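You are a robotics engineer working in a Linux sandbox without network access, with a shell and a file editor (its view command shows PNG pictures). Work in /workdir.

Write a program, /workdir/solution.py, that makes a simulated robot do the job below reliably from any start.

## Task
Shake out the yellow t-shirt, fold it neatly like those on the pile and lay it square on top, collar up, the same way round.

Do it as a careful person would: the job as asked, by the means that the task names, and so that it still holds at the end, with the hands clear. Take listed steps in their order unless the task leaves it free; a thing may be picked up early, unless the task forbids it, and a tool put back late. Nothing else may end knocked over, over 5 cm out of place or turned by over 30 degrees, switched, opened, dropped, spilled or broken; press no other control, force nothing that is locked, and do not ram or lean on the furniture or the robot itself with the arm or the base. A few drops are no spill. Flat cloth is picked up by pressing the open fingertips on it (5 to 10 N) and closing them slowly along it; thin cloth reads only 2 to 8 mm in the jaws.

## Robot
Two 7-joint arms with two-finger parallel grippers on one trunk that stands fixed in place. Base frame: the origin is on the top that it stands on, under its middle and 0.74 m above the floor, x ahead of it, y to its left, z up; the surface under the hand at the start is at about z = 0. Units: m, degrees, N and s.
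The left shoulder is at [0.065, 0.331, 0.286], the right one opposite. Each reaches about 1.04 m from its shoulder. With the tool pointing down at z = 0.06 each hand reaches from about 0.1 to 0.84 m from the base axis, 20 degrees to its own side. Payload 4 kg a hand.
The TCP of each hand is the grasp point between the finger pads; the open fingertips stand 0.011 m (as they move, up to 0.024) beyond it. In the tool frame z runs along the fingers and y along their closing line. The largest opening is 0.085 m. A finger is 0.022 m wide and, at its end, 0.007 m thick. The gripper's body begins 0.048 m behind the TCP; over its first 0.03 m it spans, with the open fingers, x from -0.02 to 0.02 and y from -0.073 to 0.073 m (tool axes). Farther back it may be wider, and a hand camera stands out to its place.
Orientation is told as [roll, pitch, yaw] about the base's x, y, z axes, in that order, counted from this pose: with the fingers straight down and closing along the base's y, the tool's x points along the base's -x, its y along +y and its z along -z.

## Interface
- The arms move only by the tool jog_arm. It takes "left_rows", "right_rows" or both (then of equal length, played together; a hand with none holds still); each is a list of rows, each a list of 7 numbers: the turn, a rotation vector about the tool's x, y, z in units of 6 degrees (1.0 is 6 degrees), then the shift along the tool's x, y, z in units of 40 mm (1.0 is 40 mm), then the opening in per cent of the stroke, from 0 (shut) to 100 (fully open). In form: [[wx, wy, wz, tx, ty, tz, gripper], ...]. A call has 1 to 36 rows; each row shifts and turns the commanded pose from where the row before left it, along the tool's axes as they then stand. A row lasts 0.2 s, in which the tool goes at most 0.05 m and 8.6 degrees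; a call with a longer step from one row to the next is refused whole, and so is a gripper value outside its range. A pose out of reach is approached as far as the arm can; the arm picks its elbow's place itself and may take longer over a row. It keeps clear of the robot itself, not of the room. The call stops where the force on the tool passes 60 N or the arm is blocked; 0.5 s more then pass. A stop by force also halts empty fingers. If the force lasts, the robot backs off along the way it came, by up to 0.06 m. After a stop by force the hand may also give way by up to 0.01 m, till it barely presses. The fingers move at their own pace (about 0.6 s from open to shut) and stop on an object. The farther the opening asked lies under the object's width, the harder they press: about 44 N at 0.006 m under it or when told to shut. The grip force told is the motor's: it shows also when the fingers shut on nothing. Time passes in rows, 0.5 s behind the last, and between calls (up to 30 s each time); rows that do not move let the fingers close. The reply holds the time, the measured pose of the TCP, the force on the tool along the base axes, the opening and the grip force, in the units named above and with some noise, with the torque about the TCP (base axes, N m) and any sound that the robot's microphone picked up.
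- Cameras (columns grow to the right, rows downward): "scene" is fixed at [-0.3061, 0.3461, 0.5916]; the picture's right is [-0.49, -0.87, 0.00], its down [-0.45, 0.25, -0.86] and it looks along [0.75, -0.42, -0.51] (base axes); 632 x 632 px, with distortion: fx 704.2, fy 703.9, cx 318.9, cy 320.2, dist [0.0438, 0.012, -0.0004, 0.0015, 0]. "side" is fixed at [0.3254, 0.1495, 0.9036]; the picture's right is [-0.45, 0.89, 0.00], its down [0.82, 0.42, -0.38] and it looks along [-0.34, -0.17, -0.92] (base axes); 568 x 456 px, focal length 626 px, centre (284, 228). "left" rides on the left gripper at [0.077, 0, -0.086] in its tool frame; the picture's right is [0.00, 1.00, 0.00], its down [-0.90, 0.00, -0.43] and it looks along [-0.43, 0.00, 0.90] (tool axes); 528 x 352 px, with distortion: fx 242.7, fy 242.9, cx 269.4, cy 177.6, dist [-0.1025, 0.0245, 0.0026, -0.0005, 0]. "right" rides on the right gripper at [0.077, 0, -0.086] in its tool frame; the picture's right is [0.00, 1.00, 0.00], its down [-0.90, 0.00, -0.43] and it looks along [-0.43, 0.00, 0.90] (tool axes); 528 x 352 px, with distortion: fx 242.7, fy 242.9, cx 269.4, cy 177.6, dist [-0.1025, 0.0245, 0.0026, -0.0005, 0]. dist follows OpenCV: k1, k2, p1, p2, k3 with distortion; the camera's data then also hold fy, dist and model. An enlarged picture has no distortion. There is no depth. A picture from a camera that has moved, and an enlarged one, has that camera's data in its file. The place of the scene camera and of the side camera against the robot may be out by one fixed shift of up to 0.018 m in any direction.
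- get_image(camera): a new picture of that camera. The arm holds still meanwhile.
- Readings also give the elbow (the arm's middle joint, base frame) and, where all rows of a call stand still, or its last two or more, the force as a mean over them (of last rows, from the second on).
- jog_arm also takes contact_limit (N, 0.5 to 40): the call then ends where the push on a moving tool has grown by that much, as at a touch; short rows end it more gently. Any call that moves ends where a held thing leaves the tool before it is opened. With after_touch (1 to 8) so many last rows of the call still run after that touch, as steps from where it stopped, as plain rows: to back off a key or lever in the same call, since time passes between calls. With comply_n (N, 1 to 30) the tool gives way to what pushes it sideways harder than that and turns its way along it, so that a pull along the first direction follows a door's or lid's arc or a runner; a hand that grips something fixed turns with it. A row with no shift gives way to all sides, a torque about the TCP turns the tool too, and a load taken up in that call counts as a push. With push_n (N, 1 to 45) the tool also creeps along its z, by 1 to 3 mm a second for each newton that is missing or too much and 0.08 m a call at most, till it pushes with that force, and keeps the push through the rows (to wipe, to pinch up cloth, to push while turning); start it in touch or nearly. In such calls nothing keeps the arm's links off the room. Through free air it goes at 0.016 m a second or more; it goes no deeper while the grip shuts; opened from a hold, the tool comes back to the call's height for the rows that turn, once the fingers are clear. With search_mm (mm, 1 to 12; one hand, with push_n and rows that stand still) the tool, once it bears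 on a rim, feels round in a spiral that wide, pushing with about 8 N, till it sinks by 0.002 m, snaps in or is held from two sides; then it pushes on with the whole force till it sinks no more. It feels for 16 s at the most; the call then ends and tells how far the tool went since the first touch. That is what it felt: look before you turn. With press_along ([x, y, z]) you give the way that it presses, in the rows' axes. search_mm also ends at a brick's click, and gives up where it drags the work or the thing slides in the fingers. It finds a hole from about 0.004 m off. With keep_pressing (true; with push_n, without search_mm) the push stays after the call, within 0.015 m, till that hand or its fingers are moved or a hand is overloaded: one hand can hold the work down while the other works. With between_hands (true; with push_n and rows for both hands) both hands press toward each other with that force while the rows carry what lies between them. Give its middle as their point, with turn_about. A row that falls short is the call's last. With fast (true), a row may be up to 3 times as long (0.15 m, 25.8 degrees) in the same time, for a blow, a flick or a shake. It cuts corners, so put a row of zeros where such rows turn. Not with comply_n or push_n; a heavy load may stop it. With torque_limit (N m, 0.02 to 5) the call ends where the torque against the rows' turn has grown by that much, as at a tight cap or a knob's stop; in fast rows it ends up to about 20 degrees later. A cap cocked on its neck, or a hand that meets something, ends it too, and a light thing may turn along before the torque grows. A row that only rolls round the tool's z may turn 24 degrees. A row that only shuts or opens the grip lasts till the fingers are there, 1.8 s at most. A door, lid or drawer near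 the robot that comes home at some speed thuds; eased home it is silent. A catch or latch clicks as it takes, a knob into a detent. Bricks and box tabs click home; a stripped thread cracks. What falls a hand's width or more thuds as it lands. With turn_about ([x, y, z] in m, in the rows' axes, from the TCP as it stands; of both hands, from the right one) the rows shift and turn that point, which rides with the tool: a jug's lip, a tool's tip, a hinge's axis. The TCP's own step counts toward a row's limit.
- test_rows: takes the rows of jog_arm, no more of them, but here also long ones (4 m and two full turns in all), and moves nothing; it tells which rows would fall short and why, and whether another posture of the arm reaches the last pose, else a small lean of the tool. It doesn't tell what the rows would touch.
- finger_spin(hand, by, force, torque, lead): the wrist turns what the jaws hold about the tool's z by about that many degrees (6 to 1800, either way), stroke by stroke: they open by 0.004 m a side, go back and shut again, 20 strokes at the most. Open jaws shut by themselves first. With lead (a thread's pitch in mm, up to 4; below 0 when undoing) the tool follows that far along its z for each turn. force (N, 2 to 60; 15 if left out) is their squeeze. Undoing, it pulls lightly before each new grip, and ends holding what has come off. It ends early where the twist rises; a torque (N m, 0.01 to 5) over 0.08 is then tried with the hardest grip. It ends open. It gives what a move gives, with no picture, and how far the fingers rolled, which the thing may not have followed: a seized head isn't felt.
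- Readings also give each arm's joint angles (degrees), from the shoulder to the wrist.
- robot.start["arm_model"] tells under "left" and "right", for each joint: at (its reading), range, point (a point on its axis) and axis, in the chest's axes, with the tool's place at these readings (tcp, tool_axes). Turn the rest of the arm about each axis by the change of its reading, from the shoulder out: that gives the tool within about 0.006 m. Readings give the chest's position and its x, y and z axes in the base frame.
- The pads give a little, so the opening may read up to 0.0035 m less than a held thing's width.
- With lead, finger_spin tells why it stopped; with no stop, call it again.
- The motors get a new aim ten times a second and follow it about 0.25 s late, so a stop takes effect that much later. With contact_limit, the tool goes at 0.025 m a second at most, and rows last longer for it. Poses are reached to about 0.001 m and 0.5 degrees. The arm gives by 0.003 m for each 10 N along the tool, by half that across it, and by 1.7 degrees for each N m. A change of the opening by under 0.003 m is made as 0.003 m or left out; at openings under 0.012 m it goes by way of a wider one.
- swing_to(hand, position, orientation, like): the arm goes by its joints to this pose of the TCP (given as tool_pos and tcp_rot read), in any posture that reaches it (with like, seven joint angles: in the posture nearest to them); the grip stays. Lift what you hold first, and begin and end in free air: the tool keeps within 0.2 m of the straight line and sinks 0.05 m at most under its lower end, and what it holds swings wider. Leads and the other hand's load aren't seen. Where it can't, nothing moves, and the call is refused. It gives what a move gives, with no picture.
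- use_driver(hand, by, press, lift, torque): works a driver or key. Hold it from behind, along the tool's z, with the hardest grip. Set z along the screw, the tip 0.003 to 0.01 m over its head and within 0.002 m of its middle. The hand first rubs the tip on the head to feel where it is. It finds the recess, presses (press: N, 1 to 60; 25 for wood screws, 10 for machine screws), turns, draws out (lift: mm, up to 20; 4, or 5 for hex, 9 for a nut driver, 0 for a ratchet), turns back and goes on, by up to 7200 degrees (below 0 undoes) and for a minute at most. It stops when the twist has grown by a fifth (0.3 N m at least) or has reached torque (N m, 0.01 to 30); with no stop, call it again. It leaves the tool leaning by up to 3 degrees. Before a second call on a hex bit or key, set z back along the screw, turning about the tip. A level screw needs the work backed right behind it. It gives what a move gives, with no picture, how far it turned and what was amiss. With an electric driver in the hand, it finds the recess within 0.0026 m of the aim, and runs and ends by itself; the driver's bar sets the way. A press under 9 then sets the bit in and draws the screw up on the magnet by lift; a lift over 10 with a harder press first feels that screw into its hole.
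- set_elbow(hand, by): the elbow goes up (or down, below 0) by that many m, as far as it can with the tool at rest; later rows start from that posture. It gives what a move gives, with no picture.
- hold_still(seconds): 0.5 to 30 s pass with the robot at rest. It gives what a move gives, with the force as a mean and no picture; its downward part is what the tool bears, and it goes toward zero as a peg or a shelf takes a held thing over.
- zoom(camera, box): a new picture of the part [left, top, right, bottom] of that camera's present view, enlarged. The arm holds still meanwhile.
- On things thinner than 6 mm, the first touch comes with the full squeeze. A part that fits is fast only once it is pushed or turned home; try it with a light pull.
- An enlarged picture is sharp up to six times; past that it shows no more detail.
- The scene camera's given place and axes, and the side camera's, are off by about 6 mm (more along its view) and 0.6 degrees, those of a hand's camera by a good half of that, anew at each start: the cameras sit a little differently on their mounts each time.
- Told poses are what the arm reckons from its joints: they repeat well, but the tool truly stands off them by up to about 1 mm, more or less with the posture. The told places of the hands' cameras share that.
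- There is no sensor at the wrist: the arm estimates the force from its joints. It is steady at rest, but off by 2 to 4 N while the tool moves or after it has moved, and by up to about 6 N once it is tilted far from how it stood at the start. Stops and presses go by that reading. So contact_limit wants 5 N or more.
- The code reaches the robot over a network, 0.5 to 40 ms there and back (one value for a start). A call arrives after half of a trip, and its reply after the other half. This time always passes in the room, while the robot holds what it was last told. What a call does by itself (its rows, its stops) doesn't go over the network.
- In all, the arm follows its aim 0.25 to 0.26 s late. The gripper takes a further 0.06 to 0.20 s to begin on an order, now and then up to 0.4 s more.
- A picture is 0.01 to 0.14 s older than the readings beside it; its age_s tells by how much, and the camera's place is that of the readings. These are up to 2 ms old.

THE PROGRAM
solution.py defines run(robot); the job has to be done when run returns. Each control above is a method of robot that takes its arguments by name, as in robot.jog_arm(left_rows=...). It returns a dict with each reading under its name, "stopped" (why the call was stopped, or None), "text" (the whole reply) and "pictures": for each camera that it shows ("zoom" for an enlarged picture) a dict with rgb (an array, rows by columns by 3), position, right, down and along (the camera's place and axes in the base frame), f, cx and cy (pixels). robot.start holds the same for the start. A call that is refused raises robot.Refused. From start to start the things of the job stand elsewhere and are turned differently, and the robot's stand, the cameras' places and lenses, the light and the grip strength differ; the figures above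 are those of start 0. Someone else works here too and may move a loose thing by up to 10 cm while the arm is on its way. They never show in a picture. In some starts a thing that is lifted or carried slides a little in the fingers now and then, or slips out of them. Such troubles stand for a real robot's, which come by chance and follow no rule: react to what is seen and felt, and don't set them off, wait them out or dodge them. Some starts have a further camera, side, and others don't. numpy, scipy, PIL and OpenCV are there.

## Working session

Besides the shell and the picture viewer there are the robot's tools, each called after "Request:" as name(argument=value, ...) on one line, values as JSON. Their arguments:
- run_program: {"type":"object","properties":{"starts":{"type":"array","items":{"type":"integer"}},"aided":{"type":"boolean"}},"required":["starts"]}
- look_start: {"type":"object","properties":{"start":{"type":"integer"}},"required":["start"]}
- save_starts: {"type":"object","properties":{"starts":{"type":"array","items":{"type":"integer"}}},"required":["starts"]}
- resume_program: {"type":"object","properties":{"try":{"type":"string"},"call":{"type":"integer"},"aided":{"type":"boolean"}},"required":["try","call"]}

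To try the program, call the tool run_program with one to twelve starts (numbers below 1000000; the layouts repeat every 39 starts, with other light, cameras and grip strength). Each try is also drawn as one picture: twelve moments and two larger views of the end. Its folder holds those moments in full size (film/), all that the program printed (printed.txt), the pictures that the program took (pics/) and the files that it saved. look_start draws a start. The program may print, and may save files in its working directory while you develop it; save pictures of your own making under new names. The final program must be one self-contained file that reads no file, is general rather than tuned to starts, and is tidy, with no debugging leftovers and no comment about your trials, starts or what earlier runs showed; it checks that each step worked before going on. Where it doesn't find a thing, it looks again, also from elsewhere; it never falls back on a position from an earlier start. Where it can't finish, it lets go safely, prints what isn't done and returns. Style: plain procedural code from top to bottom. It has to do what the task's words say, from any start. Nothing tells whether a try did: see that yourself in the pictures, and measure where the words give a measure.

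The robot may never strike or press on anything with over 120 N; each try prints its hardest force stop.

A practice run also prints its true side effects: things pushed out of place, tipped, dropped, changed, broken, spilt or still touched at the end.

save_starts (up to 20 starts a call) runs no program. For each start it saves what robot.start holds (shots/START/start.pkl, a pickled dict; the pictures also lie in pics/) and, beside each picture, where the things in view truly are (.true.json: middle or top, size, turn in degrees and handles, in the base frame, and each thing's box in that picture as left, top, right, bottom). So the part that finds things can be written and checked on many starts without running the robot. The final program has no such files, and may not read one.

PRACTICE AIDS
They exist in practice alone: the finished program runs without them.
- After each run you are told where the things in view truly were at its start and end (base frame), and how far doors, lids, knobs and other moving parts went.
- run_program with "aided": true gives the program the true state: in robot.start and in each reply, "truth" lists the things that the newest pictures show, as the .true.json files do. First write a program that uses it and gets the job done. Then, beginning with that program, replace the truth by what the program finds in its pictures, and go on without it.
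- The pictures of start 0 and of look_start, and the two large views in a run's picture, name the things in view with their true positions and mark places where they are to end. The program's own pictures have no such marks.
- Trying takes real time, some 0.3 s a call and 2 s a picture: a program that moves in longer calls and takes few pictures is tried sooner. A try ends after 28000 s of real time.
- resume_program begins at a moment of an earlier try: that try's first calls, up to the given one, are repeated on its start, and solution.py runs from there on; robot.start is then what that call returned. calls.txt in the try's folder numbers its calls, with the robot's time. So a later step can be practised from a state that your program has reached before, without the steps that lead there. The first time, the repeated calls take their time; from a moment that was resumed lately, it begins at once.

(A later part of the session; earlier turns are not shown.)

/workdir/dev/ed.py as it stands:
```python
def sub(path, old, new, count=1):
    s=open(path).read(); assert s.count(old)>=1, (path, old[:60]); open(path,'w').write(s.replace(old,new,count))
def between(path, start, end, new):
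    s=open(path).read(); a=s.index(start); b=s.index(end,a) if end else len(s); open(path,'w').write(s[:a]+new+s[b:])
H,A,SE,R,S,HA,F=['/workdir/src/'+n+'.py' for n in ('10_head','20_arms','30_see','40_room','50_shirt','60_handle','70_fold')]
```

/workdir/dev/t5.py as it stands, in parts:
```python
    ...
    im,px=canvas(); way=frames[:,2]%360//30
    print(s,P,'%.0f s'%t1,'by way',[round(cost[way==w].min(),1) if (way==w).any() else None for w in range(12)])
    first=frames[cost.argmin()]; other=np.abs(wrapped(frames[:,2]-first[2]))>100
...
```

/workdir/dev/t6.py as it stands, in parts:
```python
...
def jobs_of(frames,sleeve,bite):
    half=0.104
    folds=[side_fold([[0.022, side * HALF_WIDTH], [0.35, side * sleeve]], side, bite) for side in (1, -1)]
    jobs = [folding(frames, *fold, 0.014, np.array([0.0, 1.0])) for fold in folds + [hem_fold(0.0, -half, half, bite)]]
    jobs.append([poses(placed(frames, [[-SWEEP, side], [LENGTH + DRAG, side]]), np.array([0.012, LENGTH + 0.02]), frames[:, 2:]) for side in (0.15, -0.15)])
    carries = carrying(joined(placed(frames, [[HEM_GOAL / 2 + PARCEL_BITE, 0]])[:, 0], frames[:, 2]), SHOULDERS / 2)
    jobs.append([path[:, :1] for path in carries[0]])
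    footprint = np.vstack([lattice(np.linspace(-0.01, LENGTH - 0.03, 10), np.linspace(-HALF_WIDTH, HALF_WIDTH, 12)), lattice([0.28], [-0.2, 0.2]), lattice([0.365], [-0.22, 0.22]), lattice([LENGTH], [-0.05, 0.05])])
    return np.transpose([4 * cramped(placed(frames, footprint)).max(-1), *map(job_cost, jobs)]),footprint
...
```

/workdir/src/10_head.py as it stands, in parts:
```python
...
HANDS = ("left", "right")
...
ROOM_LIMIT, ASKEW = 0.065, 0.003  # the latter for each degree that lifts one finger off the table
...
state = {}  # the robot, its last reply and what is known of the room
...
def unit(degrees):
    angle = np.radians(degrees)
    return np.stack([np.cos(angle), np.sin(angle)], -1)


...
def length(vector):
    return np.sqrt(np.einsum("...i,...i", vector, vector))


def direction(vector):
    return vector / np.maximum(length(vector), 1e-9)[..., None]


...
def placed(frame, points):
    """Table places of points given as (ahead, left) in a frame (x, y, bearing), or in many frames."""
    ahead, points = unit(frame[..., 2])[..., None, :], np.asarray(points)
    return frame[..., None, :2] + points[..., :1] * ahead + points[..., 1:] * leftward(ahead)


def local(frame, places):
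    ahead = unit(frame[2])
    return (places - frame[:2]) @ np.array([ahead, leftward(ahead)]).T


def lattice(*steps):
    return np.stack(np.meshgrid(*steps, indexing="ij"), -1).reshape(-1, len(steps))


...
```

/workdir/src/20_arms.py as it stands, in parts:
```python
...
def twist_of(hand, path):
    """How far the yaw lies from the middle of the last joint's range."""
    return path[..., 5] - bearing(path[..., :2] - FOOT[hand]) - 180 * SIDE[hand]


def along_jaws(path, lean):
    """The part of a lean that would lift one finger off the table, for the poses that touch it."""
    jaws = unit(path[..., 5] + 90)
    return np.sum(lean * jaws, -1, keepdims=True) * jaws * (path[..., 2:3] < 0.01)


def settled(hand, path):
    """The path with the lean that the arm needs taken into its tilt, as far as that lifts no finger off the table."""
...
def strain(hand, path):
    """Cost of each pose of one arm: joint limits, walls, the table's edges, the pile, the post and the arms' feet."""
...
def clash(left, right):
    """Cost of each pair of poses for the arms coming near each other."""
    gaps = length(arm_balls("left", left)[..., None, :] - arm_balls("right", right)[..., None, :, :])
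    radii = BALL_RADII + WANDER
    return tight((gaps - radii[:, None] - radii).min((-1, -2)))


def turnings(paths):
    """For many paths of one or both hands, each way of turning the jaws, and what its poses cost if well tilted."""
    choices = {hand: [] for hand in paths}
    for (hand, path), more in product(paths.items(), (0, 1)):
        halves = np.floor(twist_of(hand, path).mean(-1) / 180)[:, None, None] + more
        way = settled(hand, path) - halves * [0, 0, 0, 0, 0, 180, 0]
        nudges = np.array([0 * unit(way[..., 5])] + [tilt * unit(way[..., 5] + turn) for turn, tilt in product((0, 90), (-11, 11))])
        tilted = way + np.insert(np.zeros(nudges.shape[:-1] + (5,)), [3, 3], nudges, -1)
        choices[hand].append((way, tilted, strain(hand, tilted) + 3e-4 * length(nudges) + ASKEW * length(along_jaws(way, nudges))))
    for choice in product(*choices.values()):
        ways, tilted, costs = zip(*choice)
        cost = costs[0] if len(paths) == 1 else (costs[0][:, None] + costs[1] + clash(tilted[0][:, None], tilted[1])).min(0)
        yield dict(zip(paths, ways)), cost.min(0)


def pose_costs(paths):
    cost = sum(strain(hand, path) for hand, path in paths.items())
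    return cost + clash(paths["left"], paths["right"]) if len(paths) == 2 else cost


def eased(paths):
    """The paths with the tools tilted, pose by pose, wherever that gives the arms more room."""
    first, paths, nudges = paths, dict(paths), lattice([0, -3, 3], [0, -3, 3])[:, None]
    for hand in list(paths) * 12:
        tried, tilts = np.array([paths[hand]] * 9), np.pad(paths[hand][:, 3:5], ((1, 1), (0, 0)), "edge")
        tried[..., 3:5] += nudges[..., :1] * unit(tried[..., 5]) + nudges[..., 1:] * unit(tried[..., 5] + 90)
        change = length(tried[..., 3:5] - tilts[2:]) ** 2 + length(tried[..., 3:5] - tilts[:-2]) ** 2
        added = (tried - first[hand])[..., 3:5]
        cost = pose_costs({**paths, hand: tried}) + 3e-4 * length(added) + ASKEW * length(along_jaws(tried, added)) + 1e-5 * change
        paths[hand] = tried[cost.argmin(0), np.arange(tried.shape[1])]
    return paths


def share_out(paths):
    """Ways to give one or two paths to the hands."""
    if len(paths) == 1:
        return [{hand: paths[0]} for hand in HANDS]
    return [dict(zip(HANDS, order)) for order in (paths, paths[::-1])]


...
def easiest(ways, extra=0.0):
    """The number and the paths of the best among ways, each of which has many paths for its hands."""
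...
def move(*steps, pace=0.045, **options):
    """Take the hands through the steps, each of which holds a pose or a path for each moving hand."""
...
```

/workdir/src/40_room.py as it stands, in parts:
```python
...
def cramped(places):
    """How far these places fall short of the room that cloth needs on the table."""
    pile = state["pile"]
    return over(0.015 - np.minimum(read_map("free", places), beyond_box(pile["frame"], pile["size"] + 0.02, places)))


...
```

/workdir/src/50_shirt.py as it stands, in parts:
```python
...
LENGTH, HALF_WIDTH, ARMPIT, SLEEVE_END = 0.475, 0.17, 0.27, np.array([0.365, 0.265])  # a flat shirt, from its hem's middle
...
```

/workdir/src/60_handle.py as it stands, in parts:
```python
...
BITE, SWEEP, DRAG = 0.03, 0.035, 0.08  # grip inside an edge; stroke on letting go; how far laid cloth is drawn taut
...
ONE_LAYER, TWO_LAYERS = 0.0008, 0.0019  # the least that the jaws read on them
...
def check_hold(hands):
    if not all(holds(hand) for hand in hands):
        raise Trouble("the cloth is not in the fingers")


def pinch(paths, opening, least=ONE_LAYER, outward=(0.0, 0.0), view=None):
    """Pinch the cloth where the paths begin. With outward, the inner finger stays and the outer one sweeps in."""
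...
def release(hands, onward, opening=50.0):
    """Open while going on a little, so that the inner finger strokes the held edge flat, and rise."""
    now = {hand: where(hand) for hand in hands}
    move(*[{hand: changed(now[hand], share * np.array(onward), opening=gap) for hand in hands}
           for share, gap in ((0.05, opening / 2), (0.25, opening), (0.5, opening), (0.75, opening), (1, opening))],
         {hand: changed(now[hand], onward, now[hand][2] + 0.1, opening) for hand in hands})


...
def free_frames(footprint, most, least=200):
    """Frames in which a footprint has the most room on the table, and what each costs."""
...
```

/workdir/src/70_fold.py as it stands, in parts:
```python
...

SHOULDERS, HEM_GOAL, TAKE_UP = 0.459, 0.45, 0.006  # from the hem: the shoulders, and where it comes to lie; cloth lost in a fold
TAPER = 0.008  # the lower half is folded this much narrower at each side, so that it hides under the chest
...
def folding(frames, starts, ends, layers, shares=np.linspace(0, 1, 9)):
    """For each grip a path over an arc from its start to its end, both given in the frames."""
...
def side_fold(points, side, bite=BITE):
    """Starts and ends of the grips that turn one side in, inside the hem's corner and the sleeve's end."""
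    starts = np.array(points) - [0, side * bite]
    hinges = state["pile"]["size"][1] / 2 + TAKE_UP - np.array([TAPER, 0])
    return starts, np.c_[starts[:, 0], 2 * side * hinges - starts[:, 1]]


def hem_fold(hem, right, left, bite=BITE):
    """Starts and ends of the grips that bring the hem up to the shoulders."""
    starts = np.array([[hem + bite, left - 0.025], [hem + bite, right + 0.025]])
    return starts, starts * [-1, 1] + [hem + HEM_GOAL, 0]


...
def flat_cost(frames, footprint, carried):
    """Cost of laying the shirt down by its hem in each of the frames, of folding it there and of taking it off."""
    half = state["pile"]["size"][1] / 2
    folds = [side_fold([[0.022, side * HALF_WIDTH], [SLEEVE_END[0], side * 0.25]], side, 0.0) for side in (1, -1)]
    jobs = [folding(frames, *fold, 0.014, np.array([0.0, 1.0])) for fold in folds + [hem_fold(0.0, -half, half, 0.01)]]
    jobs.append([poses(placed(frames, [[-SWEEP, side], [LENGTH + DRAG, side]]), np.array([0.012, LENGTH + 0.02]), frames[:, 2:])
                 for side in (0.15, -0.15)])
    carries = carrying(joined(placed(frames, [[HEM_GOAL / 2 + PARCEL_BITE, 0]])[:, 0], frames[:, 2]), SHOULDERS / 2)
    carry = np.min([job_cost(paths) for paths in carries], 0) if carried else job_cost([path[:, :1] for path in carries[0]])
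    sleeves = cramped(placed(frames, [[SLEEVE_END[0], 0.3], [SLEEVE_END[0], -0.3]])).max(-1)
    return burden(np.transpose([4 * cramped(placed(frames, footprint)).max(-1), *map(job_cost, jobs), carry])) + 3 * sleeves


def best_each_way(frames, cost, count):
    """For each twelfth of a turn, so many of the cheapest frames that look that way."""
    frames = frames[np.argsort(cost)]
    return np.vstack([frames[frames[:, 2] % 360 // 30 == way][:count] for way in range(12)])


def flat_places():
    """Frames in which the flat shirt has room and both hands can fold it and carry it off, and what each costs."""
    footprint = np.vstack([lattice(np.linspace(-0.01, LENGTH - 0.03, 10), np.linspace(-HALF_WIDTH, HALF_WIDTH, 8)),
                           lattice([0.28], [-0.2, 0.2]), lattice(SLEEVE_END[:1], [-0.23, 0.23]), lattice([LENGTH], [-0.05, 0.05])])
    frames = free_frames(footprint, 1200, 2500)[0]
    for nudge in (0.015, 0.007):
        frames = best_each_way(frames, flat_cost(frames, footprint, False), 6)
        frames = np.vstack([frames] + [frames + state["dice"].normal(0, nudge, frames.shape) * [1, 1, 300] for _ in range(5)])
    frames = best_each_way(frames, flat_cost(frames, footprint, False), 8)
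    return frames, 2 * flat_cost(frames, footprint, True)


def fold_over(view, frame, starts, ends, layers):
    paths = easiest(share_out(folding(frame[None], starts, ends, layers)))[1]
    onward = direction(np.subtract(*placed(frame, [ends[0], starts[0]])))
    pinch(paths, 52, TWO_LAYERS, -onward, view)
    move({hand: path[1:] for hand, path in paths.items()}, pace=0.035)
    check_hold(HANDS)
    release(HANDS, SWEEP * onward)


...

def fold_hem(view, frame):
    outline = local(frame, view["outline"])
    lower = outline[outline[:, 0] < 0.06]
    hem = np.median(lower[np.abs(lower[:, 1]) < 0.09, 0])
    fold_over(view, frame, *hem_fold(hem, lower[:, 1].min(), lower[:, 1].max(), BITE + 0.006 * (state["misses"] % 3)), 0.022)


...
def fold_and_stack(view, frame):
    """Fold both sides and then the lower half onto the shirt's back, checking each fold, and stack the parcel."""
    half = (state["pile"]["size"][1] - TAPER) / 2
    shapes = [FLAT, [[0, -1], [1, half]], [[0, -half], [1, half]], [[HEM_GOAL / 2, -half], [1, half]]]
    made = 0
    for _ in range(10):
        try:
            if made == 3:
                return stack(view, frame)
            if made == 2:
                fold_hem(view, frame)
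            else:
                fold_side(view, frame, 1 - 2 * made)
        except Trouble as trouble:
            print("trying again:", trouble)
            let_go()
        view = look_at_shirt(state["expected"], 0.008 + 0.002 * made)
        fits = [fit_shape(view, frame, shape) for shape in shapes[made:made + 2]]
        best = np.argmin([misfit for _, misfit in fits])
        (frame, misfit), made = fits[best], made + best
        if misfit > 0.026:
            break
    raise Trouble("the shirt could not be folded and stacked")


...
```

View /workdir/v/a.png

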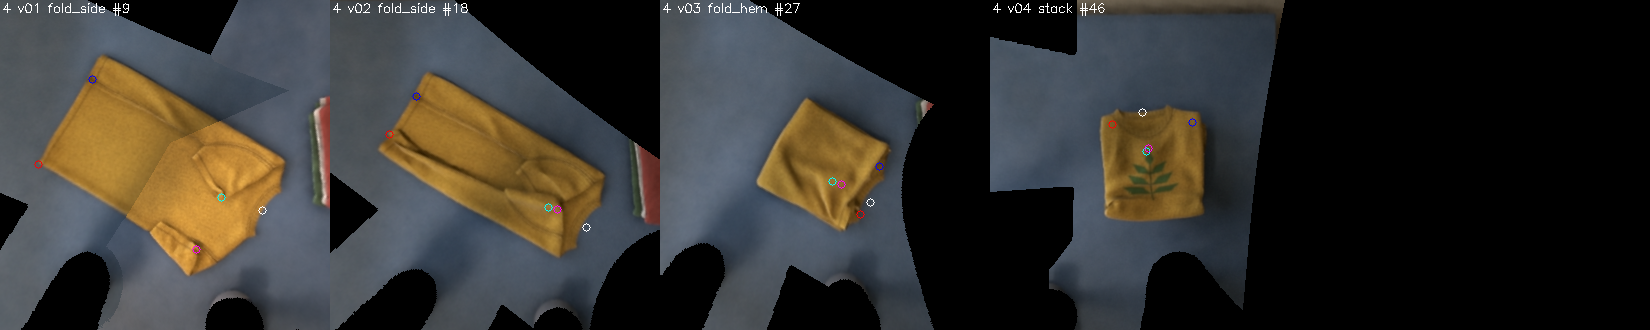

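```bash
cd /workdir && python3 - <<'E'
exec(open('/workdir/dev/ed.py').read())
between(A,'def turnings','def pose_costs','''def turnings(paths):
    """For many paths of one or both hands, each way of turning the jaws, roughly tilted, and what its poses cost."""
    choices = {hand: [] for hand in paths}
    for (hand, path), more in product(paths.items(), (0, 1)):
        halves = np.floor(twist_of(hand, path).mean(-1) / 180)[:, None, None] + more
        way = settled(hand, path) - halves * [0, 0, 0, 0, 0, 180, 0]
        tried, cost = nudged(way, way, np.array([[0, 0], [-12, 0], [12, 0], [0, -9], [0, 9]]))
        cost += strain(hand, tried)
        choices[hand].append((way, np.take_along_axis(tried, cost.argmin(0)[None, ..., None], 0)[0], cost.min(0)))
    for choice in product(*choices.values()):
        ways, tilted, costs = zip(*choice)
        yield dict(zip(paths, ways)), sum(costs) + (clash(*tilted) if len(paths) == 2 else 0)


''')
sub(A,'def turnings','''def nudged(path, first, nudges):
    """The path tilted by each of the nudges (across and along the jaws), and what it costs to be so far off the first."""
    tried = np.array([path] * len(nudges))
    for pose, (across, along) in zip(tried, nudges):
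        pose[..., 3:5] += across * unit(path[..., 5]) + along * unit(path[..., 5] + 90)
    added = (tried - first)[..., 3:5]
    return tried, 3e-4 * length(added) + ASKEW * length(along_jaws(tried, added))


def turnings''')
between(A,'    first, paths, nudges = paths','def share_out','''    first, paths = paths, dict(paths)
    for hand in list(paths) * 12:
        tried, cost = nudged(paths[hand], first[hand], lattice([0, -3, 3], [0, -3, 3]))
        tilts = np.pad(paths[hand][:, 3:5], ((1, 1), (0, 0)), "edge")
        cost += 1e-5 * (length(tried[..., 3:5] - tilts[2:]) ** 2 + length(tried[..., 3:5] - tilts[:-2]) ** 2)
        paths[hand] = tried[(cost + pose_costs({**paths, hand: tried})).argmin(0), np.arange(tried.shape[1])]
    return paths


''')
sub(F,'0.459, 0.45, 0.006','0.459, 0.43, 0.006')
sub(F,'''[SLEEVE_END[0], side * 0.25]], side, 0.0)''','''[SLEEVE_END[0], side * 0.22]], side, 0.015)''')
sub(F,'hem_fold(0.0, -half, half, 0.01)','hem_fold(0.0, -half, half, 0.015)')
sub(F,'''    sleeves = cramped(placed(frames, [[SLEEVE_END[0], 0.3], [SLEEVE_END[0], -0.3]])).max(-1)
''','''    sleeves = cramped(placed(frames, lattice(SLEEVE_END[:1], [-0.32, -0.27, 0.27, 0.32]))).sum(-1)
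''')
sub(F,'np.linspace(-HALF_WIDTH, HALF_WIDTH, 8)','np.linspace(-HALF_WIDTH, HALF_WIDTH, 12)')
sub(F,'lattice(SLEEVE_END[:1], [-0.23, 0.23])','lattice(SLEEVE_END[:1], [-0.22, 0.22])')
sub(F,'''    frames = free_frames(footprint, 1200, 2500)[0]
    for nudge in (0.015, 0.007):
        frames = best_each_way(frames, flat_cost(frames, footprint, False), 6)
        frames = np.vstack([frames] + [frames + state["dice"].normal(0, nudge, frames.shape) * [1, 1, 300] for _ in range(5)])''','''    frames = free_frames(footprint, 2000, 2500)[0]
    for nudge in (0.02, 0.012, 0.007, 0.004):
        frames = best_each_way(frames, flat_cost(frames, footprint, False), 5)
        frames = np.vstack([frames] + [frames + state["dice"].normal(0, nudge, frames.shape) * [1, 1, 300] for _ in range(8)])''')
between(F,'def fold_over','def fold_hem','''def fold_over(view, frame, folds, layers):
    """Make the best of some folds, each given by the starts and ends of its grips; the later ones are the worse."""
    paths = np.concatenate([folding(frame[None], *fold, layers) for fold in folds], 1)
    number, paths = easiest(share_out(list(paths)), 0.3 * np.arange(len(folds)))
    onward = direction(np.subtract(*placed(frame, [folds[number][1][0], folds[number][0][0]])))
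    pinch(paths, 52, TWO_LAYERS, -onward, view)
    move({hand: path[1:] for hand, path in paths.items()}, pace=0.035)
    check_hold(HANDS)
    release(HANDS, SWEEP * onward)


def fold_side(view, frame, side):
    """Turn one side in; a sleeve whose end is hard to get at is taken farther in."""
    outline, bite = local(frame, view["outline"]), BITE + 0.006 * (state["misses"] % 3)
    hem, sleeve = (max(outline[np.abs(outline[:, 0] - at) < within], key=lambda point: side * point[1])
                   for at, within in ((0.03, 0.015), (SLEEVE_END[0], 0.08)))
    sleeves = [sleeve] + [[0.35, side * min(side * sleeve[1], reach)] for reach in (0.23, 0.2)]
    fold_over(view, frame, [side_fold([[0.022, hem[1]], sleeve], side, bite) for sleeve in sleeves], 0.014)


''')
sub(F,'fold_over(view, frame, *hem_fold(hem, lower[:, 1].min(), lower[:, 1].max(), BITE + 0.006 * (state["misses"] % 3)), 0.022)','fold_over(view, frame, [hem_fold(hem, lower[:, 1].min(), lower[:, 1].max(), BITE + 0.006 * (state["misses"] % 3))], 0.022)')
sub(F,'if misfit > 0.026:','if misfit > (0.032 if made == 3 else 0.025):')
sub('/workdir/dev/t5.py',"round(cost[way==w].min(),1) if","round(float(cost[way==w].min()),1) if")
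E
export OMP_NUM_THREADS=1 OPENBLAS_NUM_THREADS=1; (python3 dev/t5.py 0 2 4 19 5 7 12 16 > /tmp/a.txt 2>&1 &  python3 dev/t5.py 17 18 22 8 24 23 30 > /tmp/b.txt 2>&1; wait); cat /tmp/a.txt /tmp/b.txt
```

```text
0 (0.472, -0.264, 45) 16 s by way [31.1, 13.3, 13.1, 19.1, 13.1, 18.9, 11.4, 13.1, 15.2, 18.0, 19.2, 29.0]
    [   0.504    0.042 -171.471] cramped 0.030 lay/folds [0.23 0.18 0.1  0.05] carry [0.03 0.01 0.01 0.01 0.01 0.01 0.01 0.01 0.01 0.01 0.01 0.01 0.01]
    [ 0.118 -0.244 60.148] cramped 0.003 lay/folds [0.12 0.09 0.01 0.04] carry [0.05 0.04 0.1  0.01 0.01 0.01 0.01 0.01 0.01 0.01 0.01 0.01 0.01]
2 (0.297, -0.37, 0) 15 s by way [20.5, 20.3, 14.5, 13.5, 5.8, 1.4, 1.1, 0.4, 0.4, 18.3, 19.0, 21.1]
    [   0.477    0.239 -129.506] cramped 0.000 lay/folds [0.01 0.01 0.01 0.01] carry [0.02 0.   0.   0.   0.   0.   0.   0.   0.   0.   0.01 0.01 0.01]
    [  0.412  -0.105 101.342] cramped 0.000 lay/folds [0.01 0.02 0.01 0.01] carry [0.03 0.01 0.07 0.01 0.01 0.01 0.01 0.01 0.01 0.01 0.01 0.01 0.01]
4 (0.347, -0.27, 0) 15 s by way [23.1, 18.8, 19.0, 21.4, 3.6, 1.5, 2.5, 0.5, 0.5, 3.0, 23.3, 24.3]
    [   0.432    0.324 -122.543] cramped 0.000 lay/folds [0.02 0.   0.02 0.03] carry [0.02 0.   0.   0.   0.   0.   0.   0.   0.   0.   0.   0.   0.  ]
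    [ 0.25   0.058 55.674] cramped 0.000 lay/folds [0.01 0.01 0.01 0.01] carry [0.03 0.05 0.01 0.01 0.01 0.   0.   0.01 0.01 0.01 0.02 0.03 0.04]
19 (0.297, -0.27, 0) 16 s by way [17.0, 20.7, 21.9, 23.5, 10.7, 4.6, 2.7, 0.5, 0.5, 2.1, 25.4, 27.2]
    [   0.434    0.325 -122.181] cramped 0.000 lay/folds [0.02 0.01 0.01 0.03] carry [0.02 0.   0.   0.   0.   0.   0.   0.   0.   0.   0.   0.01 0.01]
    [ 0.093  0.049 27.223] cramped 0.000 lay/folds [0.07 0.02 0.01 0.03] carry [0.13 0.03 0.11 0.01 0.01 0.01 0.01 0.01 0.01 0.02 0.04 0.05 0.07]
5 (0.613, -0.405, 45) 15 s by way [23.6, 17.3, 13.0, 9.0, 6.7, 5.4, 3.1, 1.3, 16.4, 19.2, 18.7, 20.2]
    [   0.565   -0.035 -150.   ] cramped 0.000 lay/folds [0.01 0.02 0.02 0.01] carry [0.02 0.   0.01 0.   0.   0.   0.   0.   0.   0.   0.   0.   0.  ]
    [ 0.131 -0.241 60.479] cramped 0.000 lay/folds [0.1  0.05 0.01 0.03] carry [0.06 0.04 0.1  0.01 0.01 0.01 0.01 0.01 0.01 0.01 0.01 0.01 0.03]
7 (0.542, -0.335, 45) 15 s by way [29.9, 17.6, 13.3, 13.7, 7.3, 11.1, 6.8, 4.9, 14.9, 23.5, 23.7, 29.3]
    [   0.518    0.074 -143.272] cramped 0.014 lay/folds [0.01 0.17 0.03 0.02] carry [0.02 0.   0.   0.   0.   0.   0.   0.   0.   0.   0.   0.   0.  ]
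    [ 0.132 -0.24  62.151] cramped 0.000 lay/folds [0.11 0.06 0.01 0.03] carry [0.05 0.04 0.09 0.01 0.01 0.01 0.01 0.01 0.01 0.01 0.01 0.01 0.01]
12 (0.436, -0.158, 45) 16 s by way [32.0, 22.3, 15.9, 32.4, 23.6, 24.0, 9.6, 8.1, 10.6, 8.3, 24.2, 27.0]
    [   0.174    0.51  -120.336] cramped 0.000 lay/folds [0.25 0.15 0.02 0.37] carry [0.07 0.01 0.01 0.01 0.01 0.01 0.01 0.01 0.01 0.01 0.01 0.01 0.01]
    [ 0.142 -0.213 70.628] cramped 0.038 lay/folds [0.21 0.17 0.03 0.03] carry [0.03 0.02 0.08 0.01 0.01 0.01 0.01 0.01 0.01 0.01 0.01 0.01 0.01]
16 (0.613, -0.335, 45) 14 s by way [27.9, 20.3, 12.4, 7.5, 6.7, 2.2, 1.4, 0.3, 9.0, 23.8, 23.1, 27.1]
    [   0.535    0.088 -142.533] cramped 0.000 lay/folds [0.01 0.01 0.02 0.02] carry [0.02 0.   0.   0.   0.   0.   0.   0.   0.   0.   0.   0.   0.  ]
    [ 0.325 -0.215 90.   ] cramped 0.000 lay/folds [0.14 0.03 0.01 0.01] carry [0.03 0.01 0.05 0.01 0.01 0.01 0.01 0.01 0.01 0.01 0.01 0.01 0.01]
17 (0.542, -0.405, 45) 16 s by way [28.4, 11.2, 11.7, 8.1, 8.4, 10.2, 8.8, 10.1, 18.6, 18.8, 17.0, 19.4]
    [  0.439  -0.271 119.376] cramped 0.006 lay/folds [0.03 0.03 0.31 0.01] carry [0.03 0.01 0.01 0.01 0.01 0.01 0.01 0.01 0.01 0.01 0.01 0.02 0.04]
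    [  0.234   0.1   -51.644] cramped 0.020 lay/folds [0.03 0.12 0.02 0.02] carry [0.17 0.17 0.24 0.15 0.07 0.01 0.01 0.01 0.01 0.01 0.01 0.01 0.04]
18 (0.72, 0.047, 90) 15 s by way [14.8, 15.3, 15.4, 16.4, 14.1, 14.9, 15.0, 14.3, 13.9, 14.2, 15.3, 14.8]
    [  0.374   0.26  -93.071] cramped 0.000 lay/folds [0.02 0.04 0.04 0.02] carry [0.02 0.   0.   0.   0.   0.01 0.01 0.01 0.   0.   0.   0.01 0.02]
    [  0.488  -0.222 125.426] cramped 0.000 lay/folds [0.09 0.02 0.01 0.01] carry [0.03 0.01 0.01 0.01 0.01 0.01 0.01 0.01 0.01 0.02 0.03 0.07 0.07]
22 (0.297, -0.42, 0) 15 s by way [21.0, 21.0, 14.1, 14.6, 3.6, 0.7, 0.7, 0.3, 0.4, 19.6, 20.3, 21.4]
    [   0.466    0.239 -126.402] cramped 0.000 lay/folds [0.01 0.01 0.02 0.01] carry [0.02 0.   0.   0.   0.   0.   0.   0.   0.   0.   0.01 0.01 0.01]
    [ 0.37  -0.143 89.982] cramped 0.000 lay/folds [0.01 0.03 0.1  0.01] carry [0.02 0.   0.01 0.   0.   0.   0.   0.   0.03 0.04 0.06 0.07 0.08]
8 (0.297, -0.32, 0) 16 s by way [18.2, 22.9, 21.7, 15.6, 8.0, 1.4, 1.0, 0.4, 0.4, 1.6, 20.5, 26.5]
    [   0.447    0.292 -122.457] cramped 0.000 lay/folds [0.01 0.01 0.01 0.02] carry [0.02 0.   0.   0.   0.   0.   0.   0.   0.   0.   0.   0.01 0.01]
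    [ 0.412 -0.092 99.266] cramped 0.000 lay/folds [0.02 0.02 0.01 0.01] carry [0.02 0.   0.01 0.   0.   0.   0.   0.01 0.01 0.03 0.05 0.06 0.07]
24 (0.347, -0.42, 0) 15 s by way [20.7, 13.8, 11.3, 10.5, 1.6, 0.4, 0.3, 0.3, 0.3, 21.1, 23.4, 23.7]
    [   0.511    0.206 -132.158] cramped 0.000 lay/folds [0.01 0.01 0.01 0.01] carry [0.02 0.   0.   0.   0.   0.   0.   0.   0.   0.   0.   0.   0.01]
    [ 0.405 -0.154 90.848] cramped 0.000 lay/folds [0.01 0.02 0.01 0.01] carry [0.02 0.   0.01 0.   0.   0.   0.   0.   0.01 0.03 0.04 0.05 0.06]
23 (0.97, 0.047, 90) 15 s by way [18.7, 18.8, 18.8, 18.9, 27.9, 28.1, 25.2, 25.4, 22.0, 18.8, 18.8, 18.7]
    [ 0.232 -0.024  2.154] cramped 0.000 lay/folds [0.01 0.01 0.01 0.01] carry [0.02 0.01 0.   0.01 0.01 0.01 0.06 0.02 0.01 0.02 0.08 0.2  0.28]
    [   0.53     0.234 -117.77 ] cramped 0.000 lay/folds [0.14 0.01 0.02 0.03] carry [0.04 0.01 0.   0.   0.   0.01 0.05 0.02 0.01 0.02 0.08 0.2  0.28]
30 (0.87, 0.047, 90) 15 s by way [14.7, 14.8, 14.8, 15.3, 14.2, 14.2, 13.9, 13.9, 13.9, 11.7, 11.5, 14.7]
    [  0.249   0.2   -48.867] cramped 0.000 lay/folds [0.01 0.03 0.01 0.01] carry [0.02 0.   0.   0.   0.01 0.01 0.01 0.01 0.01 0.02 0.01 0.01 0.06]
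    [   0.599    0.121 -150.043] cramped 0.000 lay/folds [0.15 0.01 0.02 0.01] carry [0.02 0.   0.01 0.01 0.01 0.01 0.02 0.01 0.01 0.01 0.01 0.01 0.03]
```

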